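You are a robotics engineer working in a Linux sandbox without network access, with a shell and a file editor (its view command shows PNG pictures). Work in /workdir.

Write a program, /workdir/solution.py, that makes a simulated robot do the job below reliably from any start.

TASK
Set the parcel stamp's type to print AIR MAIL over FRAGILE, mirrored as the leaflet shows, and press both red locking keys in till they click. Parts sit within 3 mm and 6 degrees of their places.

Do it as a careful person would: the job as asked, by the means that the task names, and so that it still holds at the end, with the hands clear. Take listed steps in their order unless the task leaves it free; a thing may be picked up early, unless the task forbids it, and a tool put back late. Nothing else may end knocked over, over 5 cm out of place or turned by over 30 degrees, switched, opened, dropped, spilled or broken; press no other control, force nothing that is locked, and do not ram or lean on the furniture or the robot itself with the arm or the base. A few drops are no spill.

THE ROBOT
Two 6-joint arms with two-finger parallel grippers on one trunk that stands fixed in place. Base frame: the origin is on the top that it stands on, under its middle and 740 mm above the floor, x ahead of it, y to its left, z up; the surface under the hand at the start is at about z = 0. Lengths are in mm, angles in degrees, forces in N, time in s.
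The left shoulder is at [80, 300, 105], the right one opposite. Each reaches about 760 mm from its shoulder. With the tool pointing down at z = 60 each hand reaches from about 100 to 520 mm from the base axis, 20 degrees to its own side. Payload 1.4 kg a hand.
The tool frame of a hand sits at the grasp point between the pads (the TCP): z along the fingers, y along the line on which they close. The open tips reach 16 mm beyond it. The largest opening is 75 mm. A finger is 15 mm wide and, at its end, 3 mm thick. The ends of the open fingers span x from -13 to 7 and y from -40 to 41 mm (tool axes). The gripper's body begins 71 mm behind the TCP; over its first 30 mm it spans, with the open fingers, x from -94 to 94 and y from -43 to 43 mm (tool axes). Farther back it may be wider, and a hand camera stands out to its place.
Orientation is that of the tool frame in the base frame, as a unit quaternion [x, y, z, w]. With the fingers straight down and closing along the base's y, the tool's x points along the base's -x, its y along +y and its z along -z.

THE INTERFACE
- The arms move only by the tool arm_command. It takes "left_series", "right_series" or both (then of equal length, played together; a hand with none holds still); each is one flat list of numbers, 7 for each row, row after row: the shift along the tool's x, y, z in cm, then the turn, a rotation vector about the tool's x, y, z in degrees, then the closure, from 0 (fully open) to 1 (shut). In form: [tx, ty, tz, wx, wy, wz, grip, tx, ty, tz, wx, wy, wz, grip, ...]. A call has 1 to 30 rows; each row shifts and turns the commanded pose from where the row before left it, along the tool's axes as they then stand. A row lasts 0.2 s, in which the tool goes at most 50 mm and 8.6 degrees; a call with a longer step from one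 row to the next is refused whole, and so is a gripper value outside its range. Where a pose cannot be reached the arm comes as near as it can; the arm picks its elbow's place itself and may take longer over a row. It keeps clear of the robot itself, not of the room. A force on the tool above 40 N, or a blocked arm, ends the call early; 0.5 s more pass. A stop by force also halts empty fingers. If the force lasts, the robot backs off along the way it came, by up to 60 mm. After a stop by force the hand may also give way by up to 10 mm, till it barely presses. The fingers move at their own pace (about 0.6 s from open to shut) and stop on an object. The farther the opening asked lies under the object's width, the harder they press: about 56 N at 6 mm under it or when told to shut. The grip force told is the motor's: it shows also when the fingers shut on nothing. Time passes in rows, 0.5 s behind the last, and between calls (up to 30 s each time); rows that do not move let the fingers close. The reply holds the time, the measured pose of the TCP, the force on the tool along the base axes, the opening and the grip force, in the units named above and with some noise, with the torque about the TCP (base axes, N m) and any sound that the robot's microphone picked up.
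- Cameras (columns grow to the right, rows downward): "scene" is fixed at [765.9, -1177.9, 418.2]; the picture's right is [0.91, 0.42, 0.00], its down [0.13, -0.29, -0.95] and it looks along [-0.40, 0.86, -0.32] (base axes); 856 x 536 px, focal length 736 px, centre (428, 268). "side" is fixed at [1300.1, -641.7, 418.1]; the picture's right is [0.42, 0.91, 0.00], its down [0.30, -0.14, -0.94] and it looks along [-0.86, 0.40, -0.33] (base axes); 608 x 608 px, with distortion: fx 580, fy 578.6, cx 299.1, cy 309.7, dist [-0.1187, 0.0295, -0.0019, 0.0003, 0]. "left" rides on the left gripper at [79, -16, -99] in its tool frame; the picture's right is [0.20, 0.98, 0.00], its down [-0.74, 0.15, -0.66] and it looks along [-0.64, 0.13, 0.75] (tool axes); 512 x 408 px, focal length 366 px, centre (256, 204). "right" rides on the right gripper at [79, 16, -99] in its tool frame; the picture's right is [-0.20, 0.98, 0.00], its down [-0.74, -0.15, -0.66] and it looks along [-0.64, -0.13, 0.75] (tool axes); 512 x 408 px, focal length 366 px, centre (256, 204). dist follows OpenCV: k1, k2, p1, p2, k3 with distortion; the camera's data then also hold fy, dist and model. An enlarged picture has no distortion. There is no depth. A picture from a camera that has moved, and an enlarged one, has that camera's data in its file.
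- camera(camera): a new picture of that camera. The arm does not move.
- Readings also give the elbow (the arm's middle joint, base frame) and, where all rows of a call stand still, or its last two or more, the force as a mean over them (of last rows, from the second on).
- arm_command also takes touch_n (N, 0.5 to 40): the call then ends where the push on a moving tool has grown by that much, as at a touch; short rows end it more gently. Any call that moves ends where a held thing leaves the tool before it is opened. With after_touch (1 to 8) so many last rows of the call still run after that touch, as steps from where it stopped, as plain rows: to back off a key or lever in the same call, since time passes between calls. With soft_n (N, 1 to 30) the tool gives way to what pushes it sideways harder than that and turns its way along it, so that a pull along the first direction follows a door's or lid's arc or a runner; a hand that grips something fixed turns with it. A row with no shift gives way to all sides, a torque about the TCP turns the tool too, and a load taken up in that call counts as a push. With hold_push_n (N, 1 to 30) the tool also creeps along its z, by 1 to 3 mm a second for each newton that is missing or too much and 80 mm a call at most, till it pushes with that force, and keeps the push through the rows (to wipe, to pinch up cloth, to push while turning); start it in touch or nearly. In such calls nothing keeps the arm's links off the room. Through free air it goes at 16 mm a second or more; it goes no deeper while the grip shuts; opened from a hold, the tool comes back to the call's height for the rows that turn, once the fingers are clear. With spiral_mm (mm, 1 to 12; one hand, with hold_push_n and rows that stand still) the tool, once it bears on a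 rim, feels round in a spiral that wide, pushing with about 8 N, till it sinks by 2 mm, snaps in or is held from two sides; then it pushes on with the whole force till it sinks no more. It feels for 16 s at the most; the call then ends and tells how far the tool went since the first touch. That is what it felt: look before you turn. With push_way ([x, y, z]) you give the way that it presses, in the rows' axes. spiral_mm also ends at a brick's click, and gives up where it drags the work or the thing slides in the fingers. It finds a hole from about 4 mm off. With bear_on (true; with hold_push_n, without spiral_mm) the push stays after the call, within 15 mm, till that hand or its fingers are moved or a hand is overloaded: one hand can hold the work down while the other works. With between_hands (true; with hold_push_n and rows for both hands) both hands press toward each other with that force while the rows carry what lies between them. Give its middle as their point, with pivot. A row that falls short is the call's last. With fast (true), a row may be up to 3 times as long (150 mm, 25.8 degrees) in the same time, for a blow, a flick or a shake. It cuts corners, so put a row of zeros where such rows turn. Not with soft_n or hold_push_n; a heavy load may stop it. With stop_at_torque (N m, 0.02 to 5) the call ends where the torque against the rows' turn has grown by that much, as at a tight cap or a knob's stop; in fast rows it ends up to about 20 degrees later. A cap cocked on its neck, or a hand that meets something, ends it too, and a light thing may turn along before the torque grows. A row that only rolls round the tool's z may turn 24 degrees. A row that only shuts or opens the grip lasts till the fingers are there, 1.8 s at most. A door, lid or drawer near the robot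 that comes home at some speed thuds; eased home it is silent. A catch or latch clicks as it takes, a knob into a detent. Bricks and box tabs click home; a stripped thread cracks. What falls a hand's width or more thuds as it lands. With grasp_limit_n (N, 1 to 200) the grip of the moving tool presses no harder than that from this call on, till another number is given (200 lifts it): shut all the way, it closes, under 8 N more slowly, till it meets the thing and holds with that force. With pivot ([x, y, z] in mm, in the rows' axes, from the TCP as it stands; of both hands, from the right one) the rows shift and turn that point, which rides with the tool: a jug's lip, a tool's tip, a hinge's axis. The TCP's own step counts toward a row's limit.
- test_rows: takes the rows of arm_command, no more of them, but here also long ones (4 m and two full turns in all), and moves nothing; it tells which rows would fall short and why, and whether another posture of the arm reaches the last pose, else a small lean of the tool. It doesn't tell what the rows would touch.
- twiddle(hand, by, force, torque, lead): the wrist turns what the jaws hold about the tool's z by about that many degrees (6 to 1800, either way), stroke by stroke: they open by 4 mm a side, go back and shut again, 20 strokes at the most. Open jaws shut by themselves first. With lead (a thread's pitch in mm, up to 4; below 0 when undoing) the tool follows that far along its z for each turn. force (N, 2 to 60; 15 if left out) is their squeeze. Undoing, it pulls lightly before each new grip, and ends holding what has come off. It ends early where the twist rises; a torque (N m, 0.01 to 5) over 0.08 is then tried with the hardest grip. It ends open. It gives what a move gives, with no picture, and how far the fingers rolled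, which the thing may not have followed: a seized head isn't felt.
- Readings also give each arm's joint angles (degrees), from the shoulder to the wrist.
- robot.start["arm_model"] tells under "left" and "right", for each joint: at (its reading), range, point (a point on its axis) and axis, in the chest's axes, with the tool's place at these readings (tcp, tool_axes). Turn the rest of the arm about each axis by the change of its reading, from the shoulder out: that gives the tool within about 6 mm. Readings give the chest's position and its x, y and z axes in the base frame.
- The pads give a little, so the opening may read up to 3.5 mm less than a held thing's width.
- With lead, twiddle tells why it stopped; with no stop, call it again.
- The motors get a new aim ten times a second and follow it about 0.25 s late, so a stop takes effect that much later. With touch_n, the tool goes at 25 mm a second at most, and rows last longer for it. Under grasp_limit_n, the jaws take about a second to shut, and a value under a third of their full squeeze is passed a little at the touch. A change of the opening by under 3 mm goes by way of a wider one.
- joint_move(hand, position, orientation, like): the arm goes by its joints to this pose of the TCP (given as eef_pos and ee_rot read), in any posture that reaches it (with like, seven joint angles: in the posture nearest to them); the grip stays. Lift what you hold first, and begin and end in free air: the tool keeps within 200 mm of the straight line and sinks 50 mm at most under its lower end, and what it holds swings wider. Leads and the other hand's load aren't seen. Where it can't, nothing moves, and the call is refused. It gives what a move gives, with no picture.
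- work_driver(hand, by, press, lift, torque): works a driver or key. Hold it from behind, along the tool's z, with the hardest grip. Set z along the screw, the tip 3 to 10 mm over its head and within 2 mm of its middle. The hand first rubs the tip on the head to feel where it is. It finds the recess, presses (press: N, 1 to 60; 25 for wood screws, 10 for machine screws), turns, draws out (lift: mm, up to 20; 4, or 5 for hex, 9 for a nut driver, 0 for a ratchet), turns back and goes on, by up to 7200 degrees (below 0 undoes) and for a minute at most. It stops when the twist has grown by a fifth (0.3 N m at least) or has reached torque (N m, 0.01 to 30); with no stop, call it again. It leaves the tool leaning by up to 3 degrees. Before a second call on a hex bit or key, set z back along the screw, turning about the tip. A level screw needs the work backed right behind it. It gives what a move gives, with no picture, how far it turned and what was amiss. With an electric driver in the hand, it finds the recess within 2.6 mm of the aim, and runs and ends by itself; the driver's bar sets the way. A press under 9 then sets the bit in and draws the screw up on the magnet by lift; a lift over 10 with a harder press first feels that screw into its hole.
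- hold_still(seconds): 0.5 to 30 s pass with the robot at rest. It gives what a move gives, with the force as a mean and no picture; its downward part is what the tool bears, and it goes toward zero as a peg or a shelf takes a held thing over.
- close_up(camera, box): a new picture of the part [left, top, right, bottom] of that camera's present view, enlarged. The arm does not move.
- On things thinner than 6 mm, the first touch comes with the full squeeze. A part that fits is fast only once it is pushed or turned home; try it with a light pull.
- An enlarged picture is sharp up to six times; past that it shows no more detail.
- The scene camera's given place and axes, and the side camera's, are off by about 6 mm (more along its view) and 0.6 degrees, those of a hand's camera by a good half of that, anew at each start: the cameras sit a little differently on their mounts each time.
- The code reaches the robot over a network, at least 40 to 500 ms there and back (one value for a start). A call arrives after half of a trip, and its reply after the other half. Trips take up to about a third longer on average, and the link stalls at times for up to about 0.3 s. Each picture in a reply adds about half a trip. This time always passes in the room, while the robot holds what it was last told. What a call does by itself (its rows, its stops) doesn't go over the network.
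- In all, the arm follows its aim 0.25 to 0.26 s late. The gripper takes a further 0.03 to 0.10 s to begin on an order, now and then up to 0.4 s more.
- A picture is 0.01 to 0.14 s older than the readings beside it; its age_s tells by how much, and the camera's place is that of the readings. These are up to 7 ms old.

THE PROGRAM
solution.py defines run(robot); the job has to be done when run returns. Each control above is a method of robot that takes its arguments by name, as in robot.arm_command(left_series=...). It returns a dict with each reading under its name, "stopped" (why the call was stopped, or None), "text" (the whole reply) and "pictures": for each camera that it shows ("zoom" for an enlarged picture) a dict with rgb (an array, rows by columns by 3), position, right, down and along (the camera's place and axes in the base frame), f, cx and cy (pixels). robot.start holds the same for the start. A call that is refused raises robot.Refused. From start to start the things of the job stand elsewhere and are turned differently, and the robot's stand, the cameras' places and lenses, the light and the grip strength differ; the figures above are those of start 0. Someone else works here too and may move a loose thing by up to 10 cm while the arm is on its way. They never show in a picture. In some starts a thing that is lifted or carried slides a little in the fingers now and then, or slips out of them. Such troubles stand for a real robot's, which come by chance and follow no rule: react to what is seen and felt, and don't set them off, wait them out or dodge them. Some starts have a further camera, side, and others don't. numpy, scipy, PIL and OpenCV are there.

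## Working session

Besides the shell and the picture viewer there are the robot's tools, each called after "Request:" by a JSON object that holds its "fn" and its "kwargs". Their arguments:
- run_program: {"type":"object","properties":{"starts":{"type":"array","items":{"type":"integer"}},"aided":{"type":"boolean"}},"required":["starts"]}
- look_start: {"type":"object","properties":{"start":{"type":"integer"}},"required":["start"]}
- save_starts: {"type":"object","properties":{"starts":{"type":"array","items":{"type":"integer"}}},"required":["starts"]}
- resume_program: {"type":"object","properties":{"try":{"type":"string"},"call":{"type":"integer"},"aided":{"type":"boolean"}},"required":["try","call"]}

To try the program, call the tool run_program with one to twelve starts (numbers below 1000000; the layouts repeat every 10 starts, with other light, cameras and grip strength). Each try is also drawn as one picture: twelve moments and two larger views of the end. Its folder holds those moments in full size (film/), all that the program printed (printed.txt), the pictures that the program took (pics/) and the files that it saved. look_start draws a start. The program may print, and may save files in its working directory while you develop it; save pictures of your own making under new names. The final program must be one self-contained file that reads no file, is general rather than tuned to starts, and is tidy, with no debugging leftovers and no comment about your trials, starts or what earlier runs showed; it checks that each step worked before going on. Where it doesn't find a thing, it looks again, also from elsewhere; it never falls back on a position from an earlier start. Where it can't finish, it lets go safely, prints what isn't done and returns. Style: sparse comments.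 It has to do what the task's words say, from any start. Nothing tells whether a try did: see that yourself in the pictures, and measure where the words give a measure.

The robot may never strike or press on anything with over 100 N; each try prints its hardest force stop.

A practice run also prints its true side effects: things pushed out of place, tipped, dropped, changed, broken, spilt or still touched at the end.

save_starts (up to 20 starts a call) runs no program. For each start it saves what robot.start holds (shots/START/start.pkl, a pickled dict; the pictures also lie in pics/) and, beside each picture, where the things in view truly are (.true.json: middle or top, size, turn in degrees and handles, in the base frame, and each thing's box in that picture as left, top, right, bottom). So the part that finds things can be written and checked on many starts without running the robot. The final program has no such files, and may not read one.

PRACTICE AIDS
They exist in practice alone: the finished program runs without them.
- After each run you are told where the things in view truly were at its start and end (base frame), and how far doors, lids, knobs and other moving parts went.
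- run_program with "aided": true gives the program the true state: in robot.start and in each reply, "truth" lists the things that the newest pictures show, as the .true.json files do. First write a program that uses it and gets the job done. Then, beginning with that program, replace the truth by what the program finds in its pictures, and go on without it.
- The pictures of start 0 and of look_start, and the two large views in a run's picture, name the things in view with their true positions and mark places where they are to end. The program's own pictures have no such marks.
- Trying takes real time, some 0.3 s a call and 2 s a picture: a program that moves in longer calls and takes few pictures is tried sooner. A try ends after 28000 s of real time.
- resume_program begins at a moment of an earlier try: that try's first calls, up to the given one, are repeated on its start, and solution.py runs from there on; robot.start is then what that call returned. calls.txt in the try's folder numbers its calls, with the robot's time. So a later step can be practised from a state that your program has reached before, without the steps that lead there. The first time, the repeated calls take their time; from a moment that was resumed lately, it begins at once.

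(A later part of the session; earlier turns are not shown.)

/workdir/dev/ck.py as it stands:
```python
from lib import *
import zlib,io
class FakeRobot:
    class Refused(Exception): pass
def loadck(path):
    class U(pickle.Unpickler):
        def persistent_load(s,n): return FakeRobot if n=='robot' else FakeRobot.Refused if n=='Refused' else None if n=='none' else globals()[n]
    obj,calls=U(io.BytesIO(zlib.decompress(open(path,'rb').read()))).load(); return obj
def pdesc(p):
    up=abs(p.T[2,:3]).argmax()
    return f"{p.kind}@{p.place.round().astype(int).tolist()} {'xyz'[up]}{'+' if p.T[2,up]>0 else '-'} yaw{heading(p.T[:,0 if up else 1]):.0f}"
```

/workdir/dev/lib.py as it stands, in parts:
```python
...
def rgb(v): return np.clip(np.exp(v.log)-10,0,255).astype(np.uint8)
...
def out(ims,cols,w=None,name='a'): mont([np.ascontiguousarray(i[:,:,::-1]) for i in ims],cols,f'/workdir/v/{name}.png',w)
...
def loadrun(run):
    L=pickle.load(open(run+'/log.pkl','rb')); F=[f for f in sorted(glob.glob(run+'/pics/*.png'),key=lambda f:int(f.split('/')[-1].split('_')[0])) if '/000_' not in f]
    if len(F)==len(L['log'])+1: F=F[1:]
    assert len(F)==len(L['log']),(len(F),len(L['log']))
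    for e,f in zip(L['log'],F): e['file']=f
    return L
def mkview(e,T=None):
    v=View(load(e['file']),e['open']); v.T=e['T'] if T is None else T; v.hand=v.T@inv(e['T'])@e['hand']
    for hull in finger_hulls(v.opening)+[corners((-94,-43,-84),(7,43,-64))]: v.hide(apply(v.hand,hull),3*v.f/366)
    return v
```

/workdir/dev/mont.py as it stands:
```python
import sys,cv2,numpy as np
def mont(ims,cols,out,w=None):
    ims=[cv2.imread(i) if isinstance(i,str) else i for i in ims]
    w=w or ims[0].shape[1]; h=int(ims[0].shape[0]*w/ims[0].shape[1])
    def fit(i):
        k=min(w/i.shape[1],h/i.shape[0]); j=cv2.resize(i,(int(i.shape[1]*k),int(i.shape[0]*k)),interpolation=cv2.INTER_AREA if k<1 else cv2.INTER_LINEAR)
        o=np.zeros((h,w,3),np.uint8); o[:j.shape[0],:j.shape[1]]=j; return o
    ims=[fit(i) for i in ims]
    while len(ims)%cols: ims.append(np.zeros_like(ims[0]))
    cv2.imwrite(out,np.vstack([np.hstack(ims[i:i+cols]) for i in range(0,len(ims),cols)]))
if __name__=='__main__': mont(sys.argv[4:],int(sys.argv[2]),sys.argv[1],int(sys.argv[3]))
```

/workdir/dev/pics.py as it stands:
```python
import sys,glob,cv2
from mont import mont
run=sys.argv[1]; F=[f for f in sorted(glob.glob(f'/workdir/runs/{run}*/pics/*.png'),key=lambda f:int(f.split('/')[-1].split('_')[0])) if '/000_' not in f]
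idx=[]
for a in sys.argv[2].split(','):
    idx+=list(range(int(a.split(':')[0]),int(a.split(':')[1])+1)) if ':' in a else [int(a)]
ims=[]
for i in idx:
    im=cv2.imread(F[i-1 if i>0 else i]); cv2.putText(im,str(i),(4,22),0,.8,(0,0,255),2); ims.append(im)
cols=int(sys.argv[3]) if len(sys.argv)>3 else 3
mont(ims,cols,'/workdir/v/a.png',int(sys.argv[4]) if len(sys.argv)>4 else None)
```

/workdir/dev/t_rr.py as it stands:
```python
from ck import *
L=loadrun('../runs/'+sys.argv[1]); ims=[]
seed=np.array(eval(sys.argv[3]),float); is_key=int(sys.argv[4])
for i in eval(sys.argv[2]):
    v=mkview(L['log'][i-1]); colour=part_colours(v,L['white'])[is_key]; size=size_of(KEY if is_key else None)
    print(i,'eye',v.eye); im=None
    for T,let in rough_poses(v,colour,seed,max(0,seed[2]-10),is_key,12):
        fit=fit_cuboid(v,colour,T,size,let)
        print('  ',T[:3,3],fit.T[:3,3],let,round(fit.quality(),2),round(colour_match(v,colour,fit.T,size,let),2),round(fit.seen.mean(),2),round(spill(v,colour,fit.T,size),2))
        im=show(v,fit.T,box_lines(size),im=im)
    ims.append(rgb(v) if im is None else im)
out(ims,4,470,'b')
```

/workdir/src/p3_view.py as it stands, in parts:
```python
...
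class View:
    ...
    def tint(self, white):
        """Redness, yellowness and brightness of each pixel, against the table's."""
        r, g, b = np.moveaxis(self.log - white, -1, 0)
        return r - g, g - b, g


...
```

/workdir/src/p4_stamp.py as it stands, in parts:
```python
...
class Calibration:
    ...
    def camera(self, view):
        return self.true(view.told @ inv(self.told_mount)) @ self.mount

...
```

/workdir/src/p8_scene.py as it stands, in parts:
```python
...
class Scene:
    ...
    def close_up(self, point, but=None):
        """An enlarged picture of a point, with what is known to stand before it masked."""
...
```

View /workdir/v/b.png

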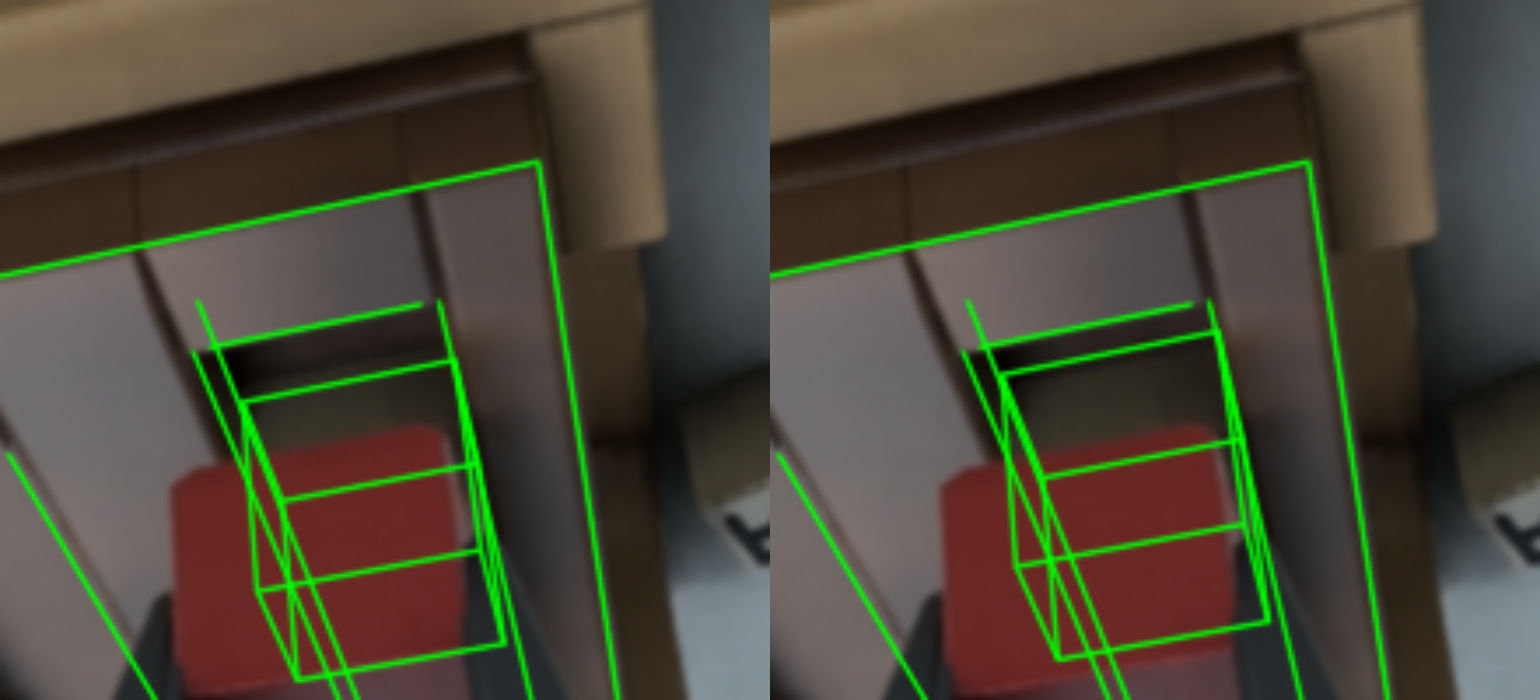

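```bash
cd /workdir; sed -n '750,797p' runs/039_start41/calls.txt | cut -c1-170; cat > solution.py <<'E'
import numpy as np
def run(robot):
    for cam in ('scene','side'):
        try: r=robot.camera(camera=cam)
        except robot.Refused as e: print(e); continue
        p=r['pictures'][cam]; d=np.array([362,-200,85.])-p['position']
        u=p['cx']+p['f']*(d@p['right'])/(d@p['along']); v=p['cy']+p['f']*(d@p['down'])/(d@p['along'])
        r=robot.close_up(camera=cam,box=[u-45,v-35,u+45,v+35])
        for t in r.get('truth',[]): print(t)
    r=robot.camera(camera='right')
    for t in r.get('truth',[]): print(t)
    r=robot.close_up(camera='right',box=[170,20,400,250])
E
```

```text
750 1119.3 s close_up
751 1120.0 s close_up
752 1120.6 s close_up
753 1121.2 s close_up
754 1121.9 s close_up
755 1122.5 s close_up
756 1123.2 s close_up
757 1124.3 s test_rows
758 1127.4 s arm_command
759 1127.7 s camera
760 1128.5 s close_up
761 1129.6 s test_rows
762 1132.3 s arm_command
763 1132.7 s camera
764 1133.4 s close_up
765 1134.2 s test_rows
766 1134.6 s test_rows
767 1137.9 s arm_command
768 1140.8 s hold_still
769 1141.1 s close_up
770 1142.1 s camera
771 1142.7 s test_rows
772 1144.0 s arm_command
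773 1145.5 s arm_command
774 1148.3 s hold_still
775 1148.7 s close_up
776 1150.5 s arm_command
777 1151.8 s arm_command
778 1153.6 s arm_command
779 1155.3 s arm_command
780 1155.7 s close_up
781 1156.3 s test_rows
782 1160.4 s arm_command
783 1160.8 s close_up
784 1162.7 s arm_command
785 1164.2 s arm_command
786 1165.8 s arm_command
787 1166.2 s test_rows
788 1166.6 s test_rows
789 1168.3 s arm_command
790 1168.7 s close_up
791 1169.6 s camera
792 1170.3 s test_rows
793 1171.6 s arm_command
794 1173.1 s arm_command
795 1173.5 s close_up
796 1175.1 s arm_command
797 1176.5 s arm_command
```

```bash
cd /workdir; sed -n '698,716p' runs/039_start41/calls.txt | cut -c1-170
```

```text
698 1041.7 s arm_command
699 1043.1 s arm_command
700 1043.5 s close_up
701 1044.3 s close_up
702 1046.3 s arm_command
703 1047.8 s arm_command
704 1049.3 s arm_command
705 1050.5 s arm_command
706 1051.8 s arm_command
707 1053.9 s arm_command
708 1055.2 s arm_command
709 1056.5 s arm_command
710 1057.7 s arm_command
711 1059.8 s arm_command
712 1061.5 s arm_command
713 1062.8 s arm_command
714 1064.0 s arm_command
715 1065.3 s arm_command
716 1066.6 s arm_command
```

Request:
{"fn": "resume_program", "kwargs": {"try": "039_start41", "call": 711, "aided": true}}

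```text
start 41: the program ran to its end; ended at 1063 s after 6 calls; force stops 0; side effects: ts l1 is still touched; ts key0 is still touched; picture: runs/040_start41/film.png
truly, at the start (base frame, mm): letter a type block middle [233.0, 146.0, 12.0], turned -30.0 degrees; letter a type block middle [373.0, -110.0, 12.0], turned 35.0 degrees; letter a type block middle [190.0, -348.0, 12.0], turned 138.0 degrees; letter i type block middle [307.0, -130.0, 12.0], turned 113.0 degrees; letter i type block middle [66.0, -88.0, 12.0], turned -75.0 degrees; letter i type block middle [275.0, -288.0, 12.0], turned -112.0 degrees; letter r type block middle [384.0, -473.0, 12.0], turned -6.0 degrees; letter r type block middle [470.0, -241.0, 12.0], turned -114.0 degrees; blank type block middle [423.0, -437.0, 11.0], turned -64.0 degrees; letter m type block middle [557.0, -299.0, 12.0], turned 178.0 degrees; letter l type block middle [719.0, -268.0, 12.0], turned -13.0 degrees; letter l type block middle [574.0, -237.0, 12.0], turned 107.0 degrees; letter f type block middle [497.0, -131.0, 12.0], turned -9.0 degrees; letter g type block middle [423.0, -157.0, 12.0], turned -164.0 degrees; letter e type block middle [393.0, -64.0, 12.0], turned -85.0 degrees; locking key middle [497.0, -370.0, 10.0], turned -104.0 degrees
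truly, at the end (base frame, mm): letter a type block middle [233.0, 146.0, 12.0], turned -30.0 degrees; letter a type block middle [445.0, -283.0, 80.0], turned -45.0 degrees; letter a type block middle [388.0, -226.0, 80.0], turned -45.0 degrees; letter i type block middle [377.0, -215.0, 80.0], turned 135.0 degrees; letter i type block middle [66.0, -88.0, 12.0], turned -75.0 degrees; letter i type block middle [434.0, -271.0, 80.0], turned 135.0 degrees; letter r type block middle [423.0, -260.0, 80.0], turned -45.0 degrees; letter r type block middle [470.0, -241.0, 12.0], turned -114.0 degrees; blank type block middle [411.0, -249.0, 79.0], turned -45.0 degrees; letter m type block middle [399.0, -237.0, 80.0], turned -45.0 degrees; letter l type block middle [719.0, -268.0, 12.0], turned -13.0 degrees; letter l type block middle [366.0, -203.0, 80.0], turned -45.0 degrees; letter f type block middle [497.0, -131.0, 12.0], turned -9.0 degrees; letter g type block middle [423.0, -157.0, 12.0], turned -164.0 degrees; letter e type block middle [393.0, -64.0, 12.0], turned -85.0 degrees; locking key middle [355.0, -192.0, 86.0], turned 135.0 degrees
: -85.0, 'tilt': 0, 'foot_top_z': [0.0, 23.0]}
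{'name': 'locking key', 'centre': [355.0, -192.0, 86.0], 'size': [14.0, 20.0, 20.0], 'yaw': 135.0, 'tilt': 1, 'foot_top_z': [75.0, 96.0]}
{'name': 'letter a type block', 'centre': [233.0, 146.0, 12.0], 'size': [16.0, 20.0, 23.0], 'yaw': -30.0, 'tilt': 0, 'foot_top_z': [0.0, 23.0]}
{'name': 'letter a type block', 'centre': [445.0, -283.0, 80.0], 'size': [16.0, 20.0, 23.0], 'yaw': -45.0, 'tilt': 0, 'foot_top_z': [68.0, 91.0]}
{'name': 'letter a type block', 'centre': [388.0, -226.0, 80.0], 'size': [16.0, 20.0, 23.0], 'yaw': -45.0, 'tilt': 0, 'foot_top_z': [68.0, 91.0]}
{'name': 'letter i type block', 'centre': [376.0, -214.0, 80.0], 'size': [16.0, 20.0, 23.0], 'yaw': 135.0, 'tilt': 0, 'foot_top_z': [68.0, 91.0]}
{'name': 'letter i type block', 'centre': [66.0, -88.0, 12.0], 'size': [16.0, 20.0, 23.0], 'yaw': -75.0, 'tilt': 0, 'foot_top_z': [0.0, 23.0]}
{'name': 'letter i type block', 'centre': [434.0, -271.0, 80.0], 'size': [16.0, 20.0, 23.0], 'yaw': 135.0, 'tilt': 0, 'foot_top_z': [68.0, 91.0]}
{'name': 'letter r type block', 'centre': [423.0, -260.0, 80.0], 'size': [16.0, 20.0, 23.0], 'yaw': -45.0, 'tilt': 0, 'foot_top_z': [68.0, 91.0]}
{'name': 'letter r type block', 'centre': [470.0, -241.0, 12.0], 'size': [16.0, 20.0, 23.0], 'yaw': -114.0, 'tilt': 0, 'foot_top_z': [0.0, 23.0]}
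{'name': 'blank type block', 'centre': [411.0, -249.0, 79.0], 'size': [16.0, 20.0, 21.0], 'yaw': -45.0, 'tilt': 0, 'foot_top_z': [68.0, 89.0]}
{'name': 'letter m type block', 'centre': [399.0, -237.0, 80.0], 'size': [16.0, 20.0, 23.0], 'yaw': -45.0, 'tilt': 0, 'foot_top_z': [68.0, 91.0]}
{'name': 'letter l type block', 'centre': [719.0, -268.0, 12.0], 'size': [16.0, 20.0, 23.0], 'yaw': -13.0, 'tilt': 0, 'foot_top_z': [0.0, 23.0]}
{'name': 'letter l type block', 'centre': [365.0, -203.0, 80.0], 'size': [16.0, 20.0, 23.0], 'yaw': -45.0, 'tilt': 1, 'foot_top_z': [68.0, 91.0]}
{'name': 'letter f type block', 'centre': [497.0, -131.0, 12.0], 'size': [16.0, 20.0, 23.0], 'yaw': -9.0, 'tilt': 0, 'foot_top_z': [0.0, 23.0]}
{'name': 'letter g type block', 'centre': [423.0, -157.0, 12.0], 'size': [16.0, 20.0, 23.0], 'yaw': -164.0, 'tilt': 0, 'foot_top_z': [0.0, 23.0]}
{'name': 'letter e type block', 'centre': [393.0, -64.0, 12.0], 'size': [16.0, 20.0, 23.0], 'yaw': -85.0, 'tilt': 0, 'foot_top_z': [0.0, 23.0]}
{'name': 'locking key', 'centre': [355.0, -192.0, 86.0], 'size': [14.0, 20.0, 20.0], 'yaw': 135.0, 'tilt': 1, 'foot_top_z': [75.0, 96.0]}
```

```bash
cd /workdir/dev; ls ../runs/040_start41/pics; python3 pics.py 040_start41 -1,-3,-4,-5 2 780
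```

```text
769_scene.json
769_scene.png
770_zoom.json
770_zoom.png
771_side.json
771_side.png
772_zoom.json
772_zoom.png
773_right.json
773_right.png
774_zoom.json
774_zoom.png
```

View /workdir/v/a.png

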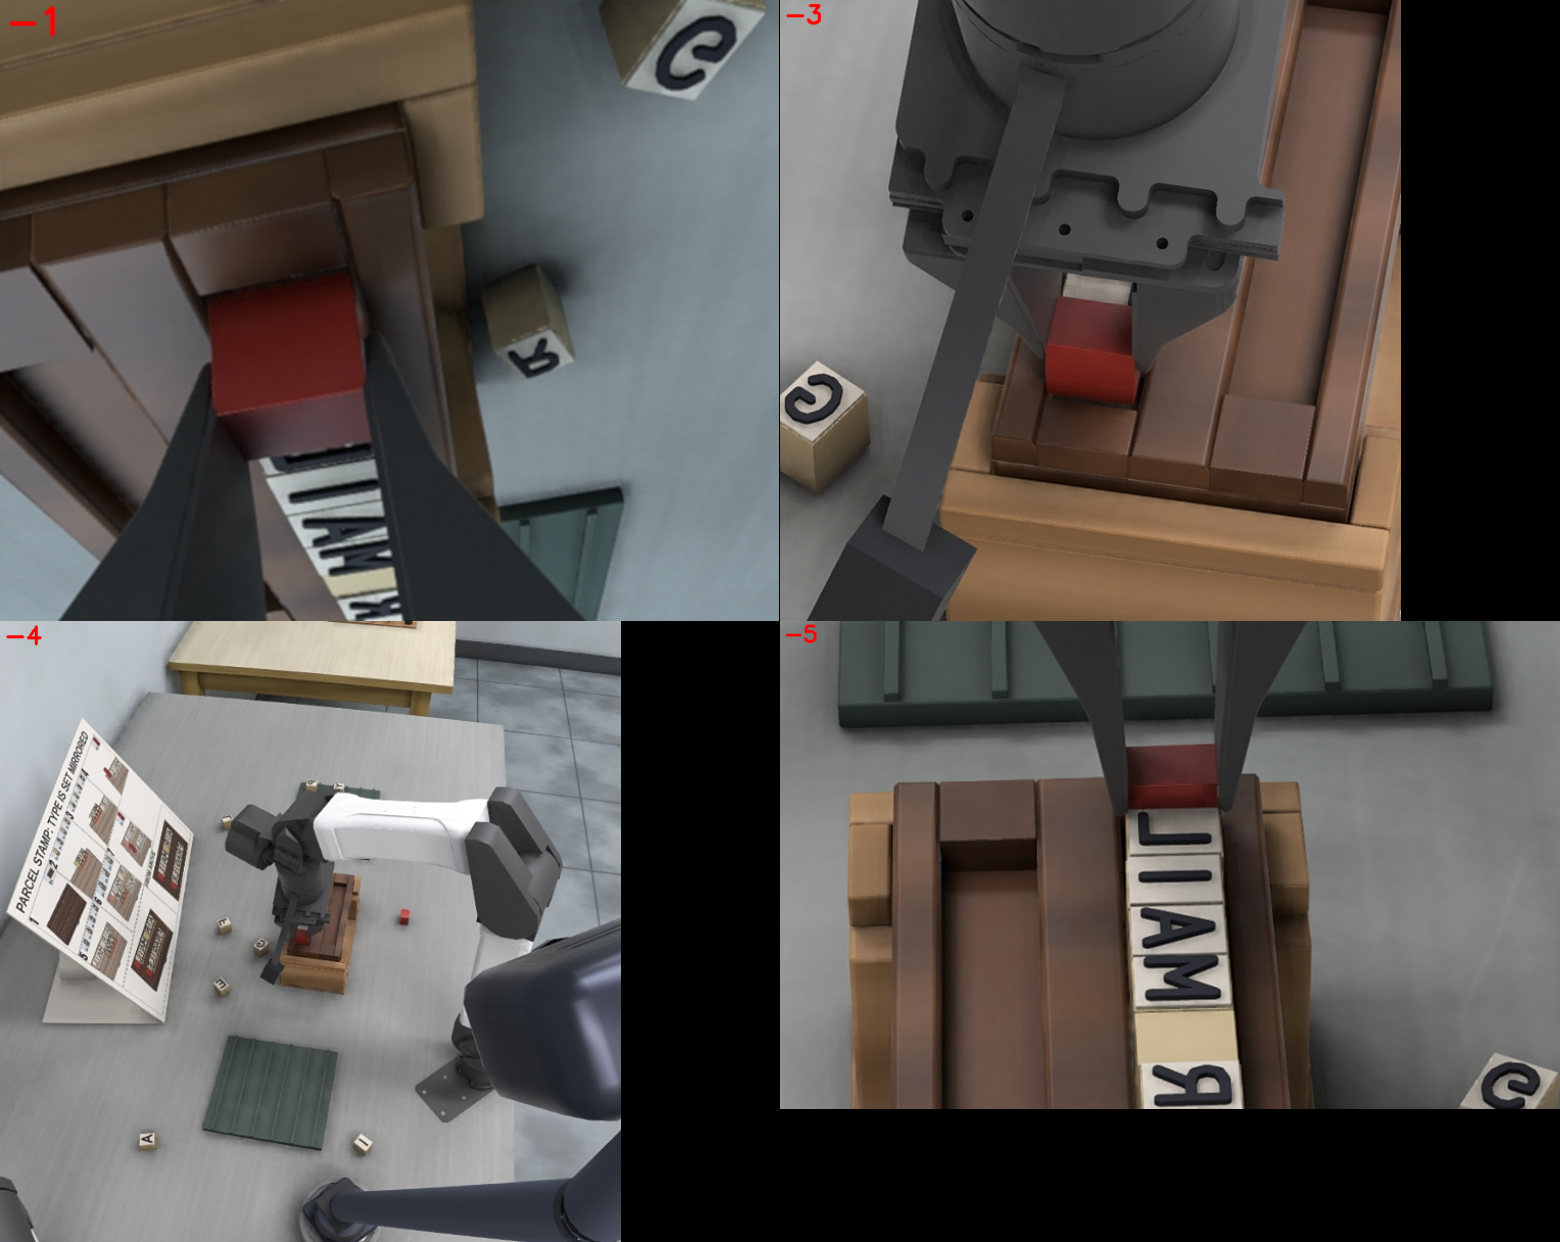

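```bash
cd /workdir/dev; cat ed.py; sed -n 80,173p ../src/p3_view.py; OMP_NUM_THREADS=1 python3 t_rr.py 039_start41 "[19,52,53,61,63,65,68]" "(357,-391,10)" 1
```

```text
def edit(p,*pairs):
    import glob
    p=glob.glob('/workdir/src/'+p+'*.py')[0] if '/' not in p and '.' not in p else p
    s=open(p).read()
    for a,b in pairs:
        assert s.count(a)==1,(a,s.count(a)); s=s.replace(a,b)
    open(p,'w').write(s)
def edge_normals(view, points, along, dark):
    uv = view.project(points)
    tangent = view.project(points + along) - uv
    normal = tangent[..., ::-1] * (1, -1) / (norm(tangent, axis=-1, keepdims=True) + 1e-9)
    return uv, normal, np.sign(((view.project(points + dark) - uv) * normal).sum(-1))


class EdgeMap:
    """How well a picture supports edges of given directions, within `slack` pixels."""

    def __init__(self, view, channel, slack, faint=.025):
        self.view = view
        gx, gy = (cv2.GaussianBlur(cv2.Sobel(channel, cv2.CV_32F, i, 1 - i) / 8, (0, 0), .7) for i in (1, 0))
        size = np.sqrt(gx ** 2 + gy ** 2 + faint ** 2)
        gx, gy = gx / size * view.free, gy / size * view.free
        kernel = np.ones((int(slack) | 1,) * 2, np.uint8)
        maps = [np.maximum(math.cos(a) * gx + math.sin(a) * gy, 0) ** 8 for a in np.arange(24) * math.pi / 12]
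        self.maps = np.array([cv2.GaussianBlur(cv2.dilate(m, kernel), (0, 0), slack / 2) for m in maps])

    def support(self, points, along, dark):
        uv, normal, sign = edge_normals(self.view, points, along, dark)
        way = np.round(np.arctan2(normal[..., 1], normal[..., 0]) * 12 / math.pi).astype(int) % 24
        last = np.array(self.view.free.shape[::-1]) - 1
        x, y = np.moveaxis(np.clip(uv.round(), 0, last).astype(int), -1, 0)
        seen = (self.view.free[y, x] > 0) & (x > 0) & (y > 0) & (x < last[0]) & (y < last[1])
        strength = np.maximum(self.maps[way, y, x] * (sign <= 0), self.maps[(way + 12) % 24, y, x] * (sign >= 0))
        return strength * seen, seen


def find_edges(view, points, along, dark, reach, colour=None):
    """For each model point: the nearest good edge across it, its normal, its weight, and whether it is in sight.

    With a colour map, an edge that has a dark side is one where that colour ends, whatever the brightness does."""
    uv, normal, sign = edge_normals(view, points, along, dark)
    steps = np.arange(-math.ceil(reach) - 1, math.ceil(reach) + 1.1, .5)
    tangent = normal[:, ::-1] * (-1, 1)
    strip = (uv[:, None, None] + steps[:, None, None] * normal[:, None, None]
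             + np.linspace(-3, 3, 5)[:, None] * tangent[:, None, None])
    profile = sample(view.log, strip).mean(2)
    seen = sample(view.free.astype(np.float32), strip).min(2) > .99
    change = profile[:, 2:] - profile[:, :-2]
    rise = change.sum(2)
    if colour is not None:
        rise = np.gradient(sample(colour, strip).mean(2), axis=1)[:, 1:-1] + .01 * sign[:, None]
        change[sign != 0] = 2.5 * (change - change.mean(2, keepdims=True))[sign != 0]
    size = norm(change, axis=2) * (seen[:, 2:] & seen[:, :-2])
    left, mid, right, steps = size[:, :-2], size[:, 1:-1], size[:, 2:], steps[2:-2]
    peak = (mid >= left) & (mid > right) & (left * right > 0) & (rise[:, 1:-1] * sign[:, None] <= 0)
    best = (peak * mid / (mid + .1) * np.exp(-(steps / reach) ** 2)).argmax(1)
    left, mid, right, peak = (a[np.arange(len(best)), best] for a in (left, mid, right, peak))
    offset = steps[best] + peak * .25 * (right - left) / np.maximum(2 * mid - left - right, 1e-6)
    seen = seen[:, seen.shape[1] // 2]
    if view.screen:
        seen = seen & ~view.screen.screens(view.eye, points)
    return uv + offset[:, None] * normal, normal, seen * peak * mid ** 2 / (mid ** 2 + .035 ** 2), seen


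class Fit:
    """Moves a model's pose T until its edges lie on a picture's. `doubt` is how far T may be off (mm, degrees)."""

    def __init__(self, view, T, model, reaches, step, doubt, axes=np.eye(3), near=1., colour=None):
        self.view, prior = view, T
        frame = np.kron(np.eye(2), axes)
        stiffness = frame @ np.diag(1 / np.square(doubt)) @ frame.T
        for reach in reaches:
            local, along, dark = dots(model(apply(inv(T), view.eye)), step)
            found, normal, weight, seen = find_edges(
                view, apply(T, local), along @ T[:3, :3].T, dark @ T[:3, :3].T, reach, colour)
            for _ in range(3):
                points = apply(T, local)
                uv = view.project(points)
                miss = ((found - uv) * normal).sum(1)
                slope = np.stack([((view.project(points + e) - uv) * normal).sum(1) for e in np.eye(3) / 100], 1) * 100
                J = np.hstack([slope, np.radians(np.cross(points - T[:3, 3], slope))])
                trust = weight / (near ** 2 * (1 + (miss / (.3 * reach + .2)) ** 2) ** 2)
                self.information = J.T @ (J * trust[:, None])
                move = np.linalg.solve(self.information + stiffness, J.T @ (trust * miss) + stiffness @ twist(T, prior))
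                T = pose(rot(move[3:]) @ T[:3, :3], T[:3, 3] + move[:3])
        self.T, self.along, self.seen, self.local = T, along, seen, local
        self.hits = weight * (abs(miss) < near)

    def quality(self, which=True):
        return (self.hits * which).sum() / max(1, (self.seen & which).sum())


def twist(A, B):
    return np.r_[B[:3, 3] - A[:3, 3], rotvec(B[:3, :3] @ A[:3, :3].T)]


def table_colour(views):
    """The commonest colour that is not wood."""
    pixels = np.vstack([view.log[view.free > 0][::23] for view in views])
    redness = pixels[:, 0] - pixels[:, 2]
    return np.median(pixels[redness < np.percentile(redness, 20) + .25], 0)
19 eye [ 273.29 -279.48   50.46]
   [ 349.6  -385.11   10.  ] [ 358.26 -395.28    8.36] False 0.49 0.51 1.0 0.04
   [ 353.13 -395.15    7.  ] [ 349.08 -389.99    8.73] False 0.63 0.36 0.8 0.0
52 eye [ 314.3  -103.53  184.52]
   [ 352.61 -385.94   10.  ] [ 354.19 -394.98    4.1 ] False 0.59 0.73 1.0 0.0
   [ 352.61 -385.94   10.  ] [ 353.6  -390.99    6.99] False 0.55 0.69 1.0 0.0
   [ 353.27 -390.79    7.  ] [ 353.29 -389.92    7.88] False 0.59 0.74 1.0 0.0
   [ 353.27 -390.79    7.  ] [ 352.58 -384.19   11.07] False 0.27 0.47 1.0 0.0
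53 eye [ 322.72 -321.92  180.25]
   [ 351.96 -388.65   10.  ] [ 353.41 -390.57    3.69] False 0.64 0.75 1.0 0.0
   [ 351.96 -388.65   10.  ] [ 351.82 -388.69   10.28] False 0.14 0.46 1.0 0.0
61 eye [ 273.8  -278.91   52.48]
   [ 349.87 -385.42   10.  ] [ 358.47 -394.84    8.28] False 0.41 0.45 1.0 0.01
   [ 352.14 -393.58    7.  ] [ 350.14 -391.26    8.06] False 0.59 0.35 0.85 0.0
63 eye [ 364.13 -514.31  163.6 ]
65 eye [ 337.14 -559.47   90.56]
68 eye [ 337.54 -550.91   45.05]
```

View /workdir/v/b.png

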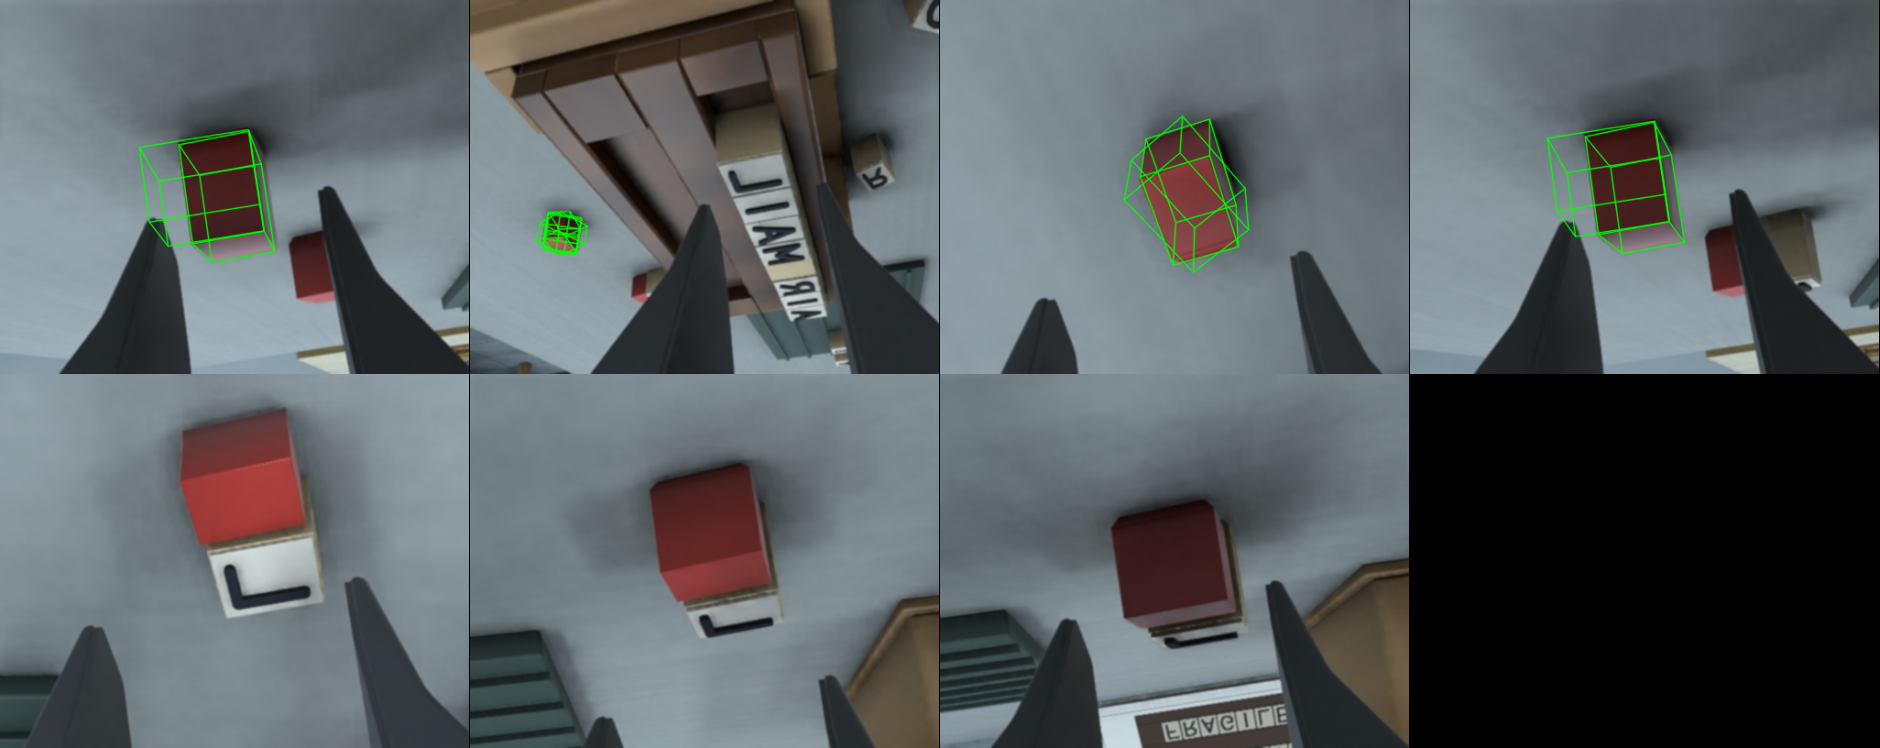

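```bash
cd /workdir/dev; cat > t_pink.py <<'E'
from ck import *
L=loadrun('../runs/039_start41'); ims=[]
for i in (19,61,68,52,24,25,82,84):
    v=mkview(L['log'][i-1]); red,yellow,b=v.tint(L['white'])
    m=red-abs(yellow)
    ims.append(rgb(v)); ims.append(cv2.applyColorMap(np.clip(m/.6*255,0,255).astype(np.uint8),cv2.COLORMAP_JET)[:,:,::-1])
out(ims,4,450,'b')
E
OMP_NUM_THREADS=1 python3 t_pink.py
```

```text
(no output)
```

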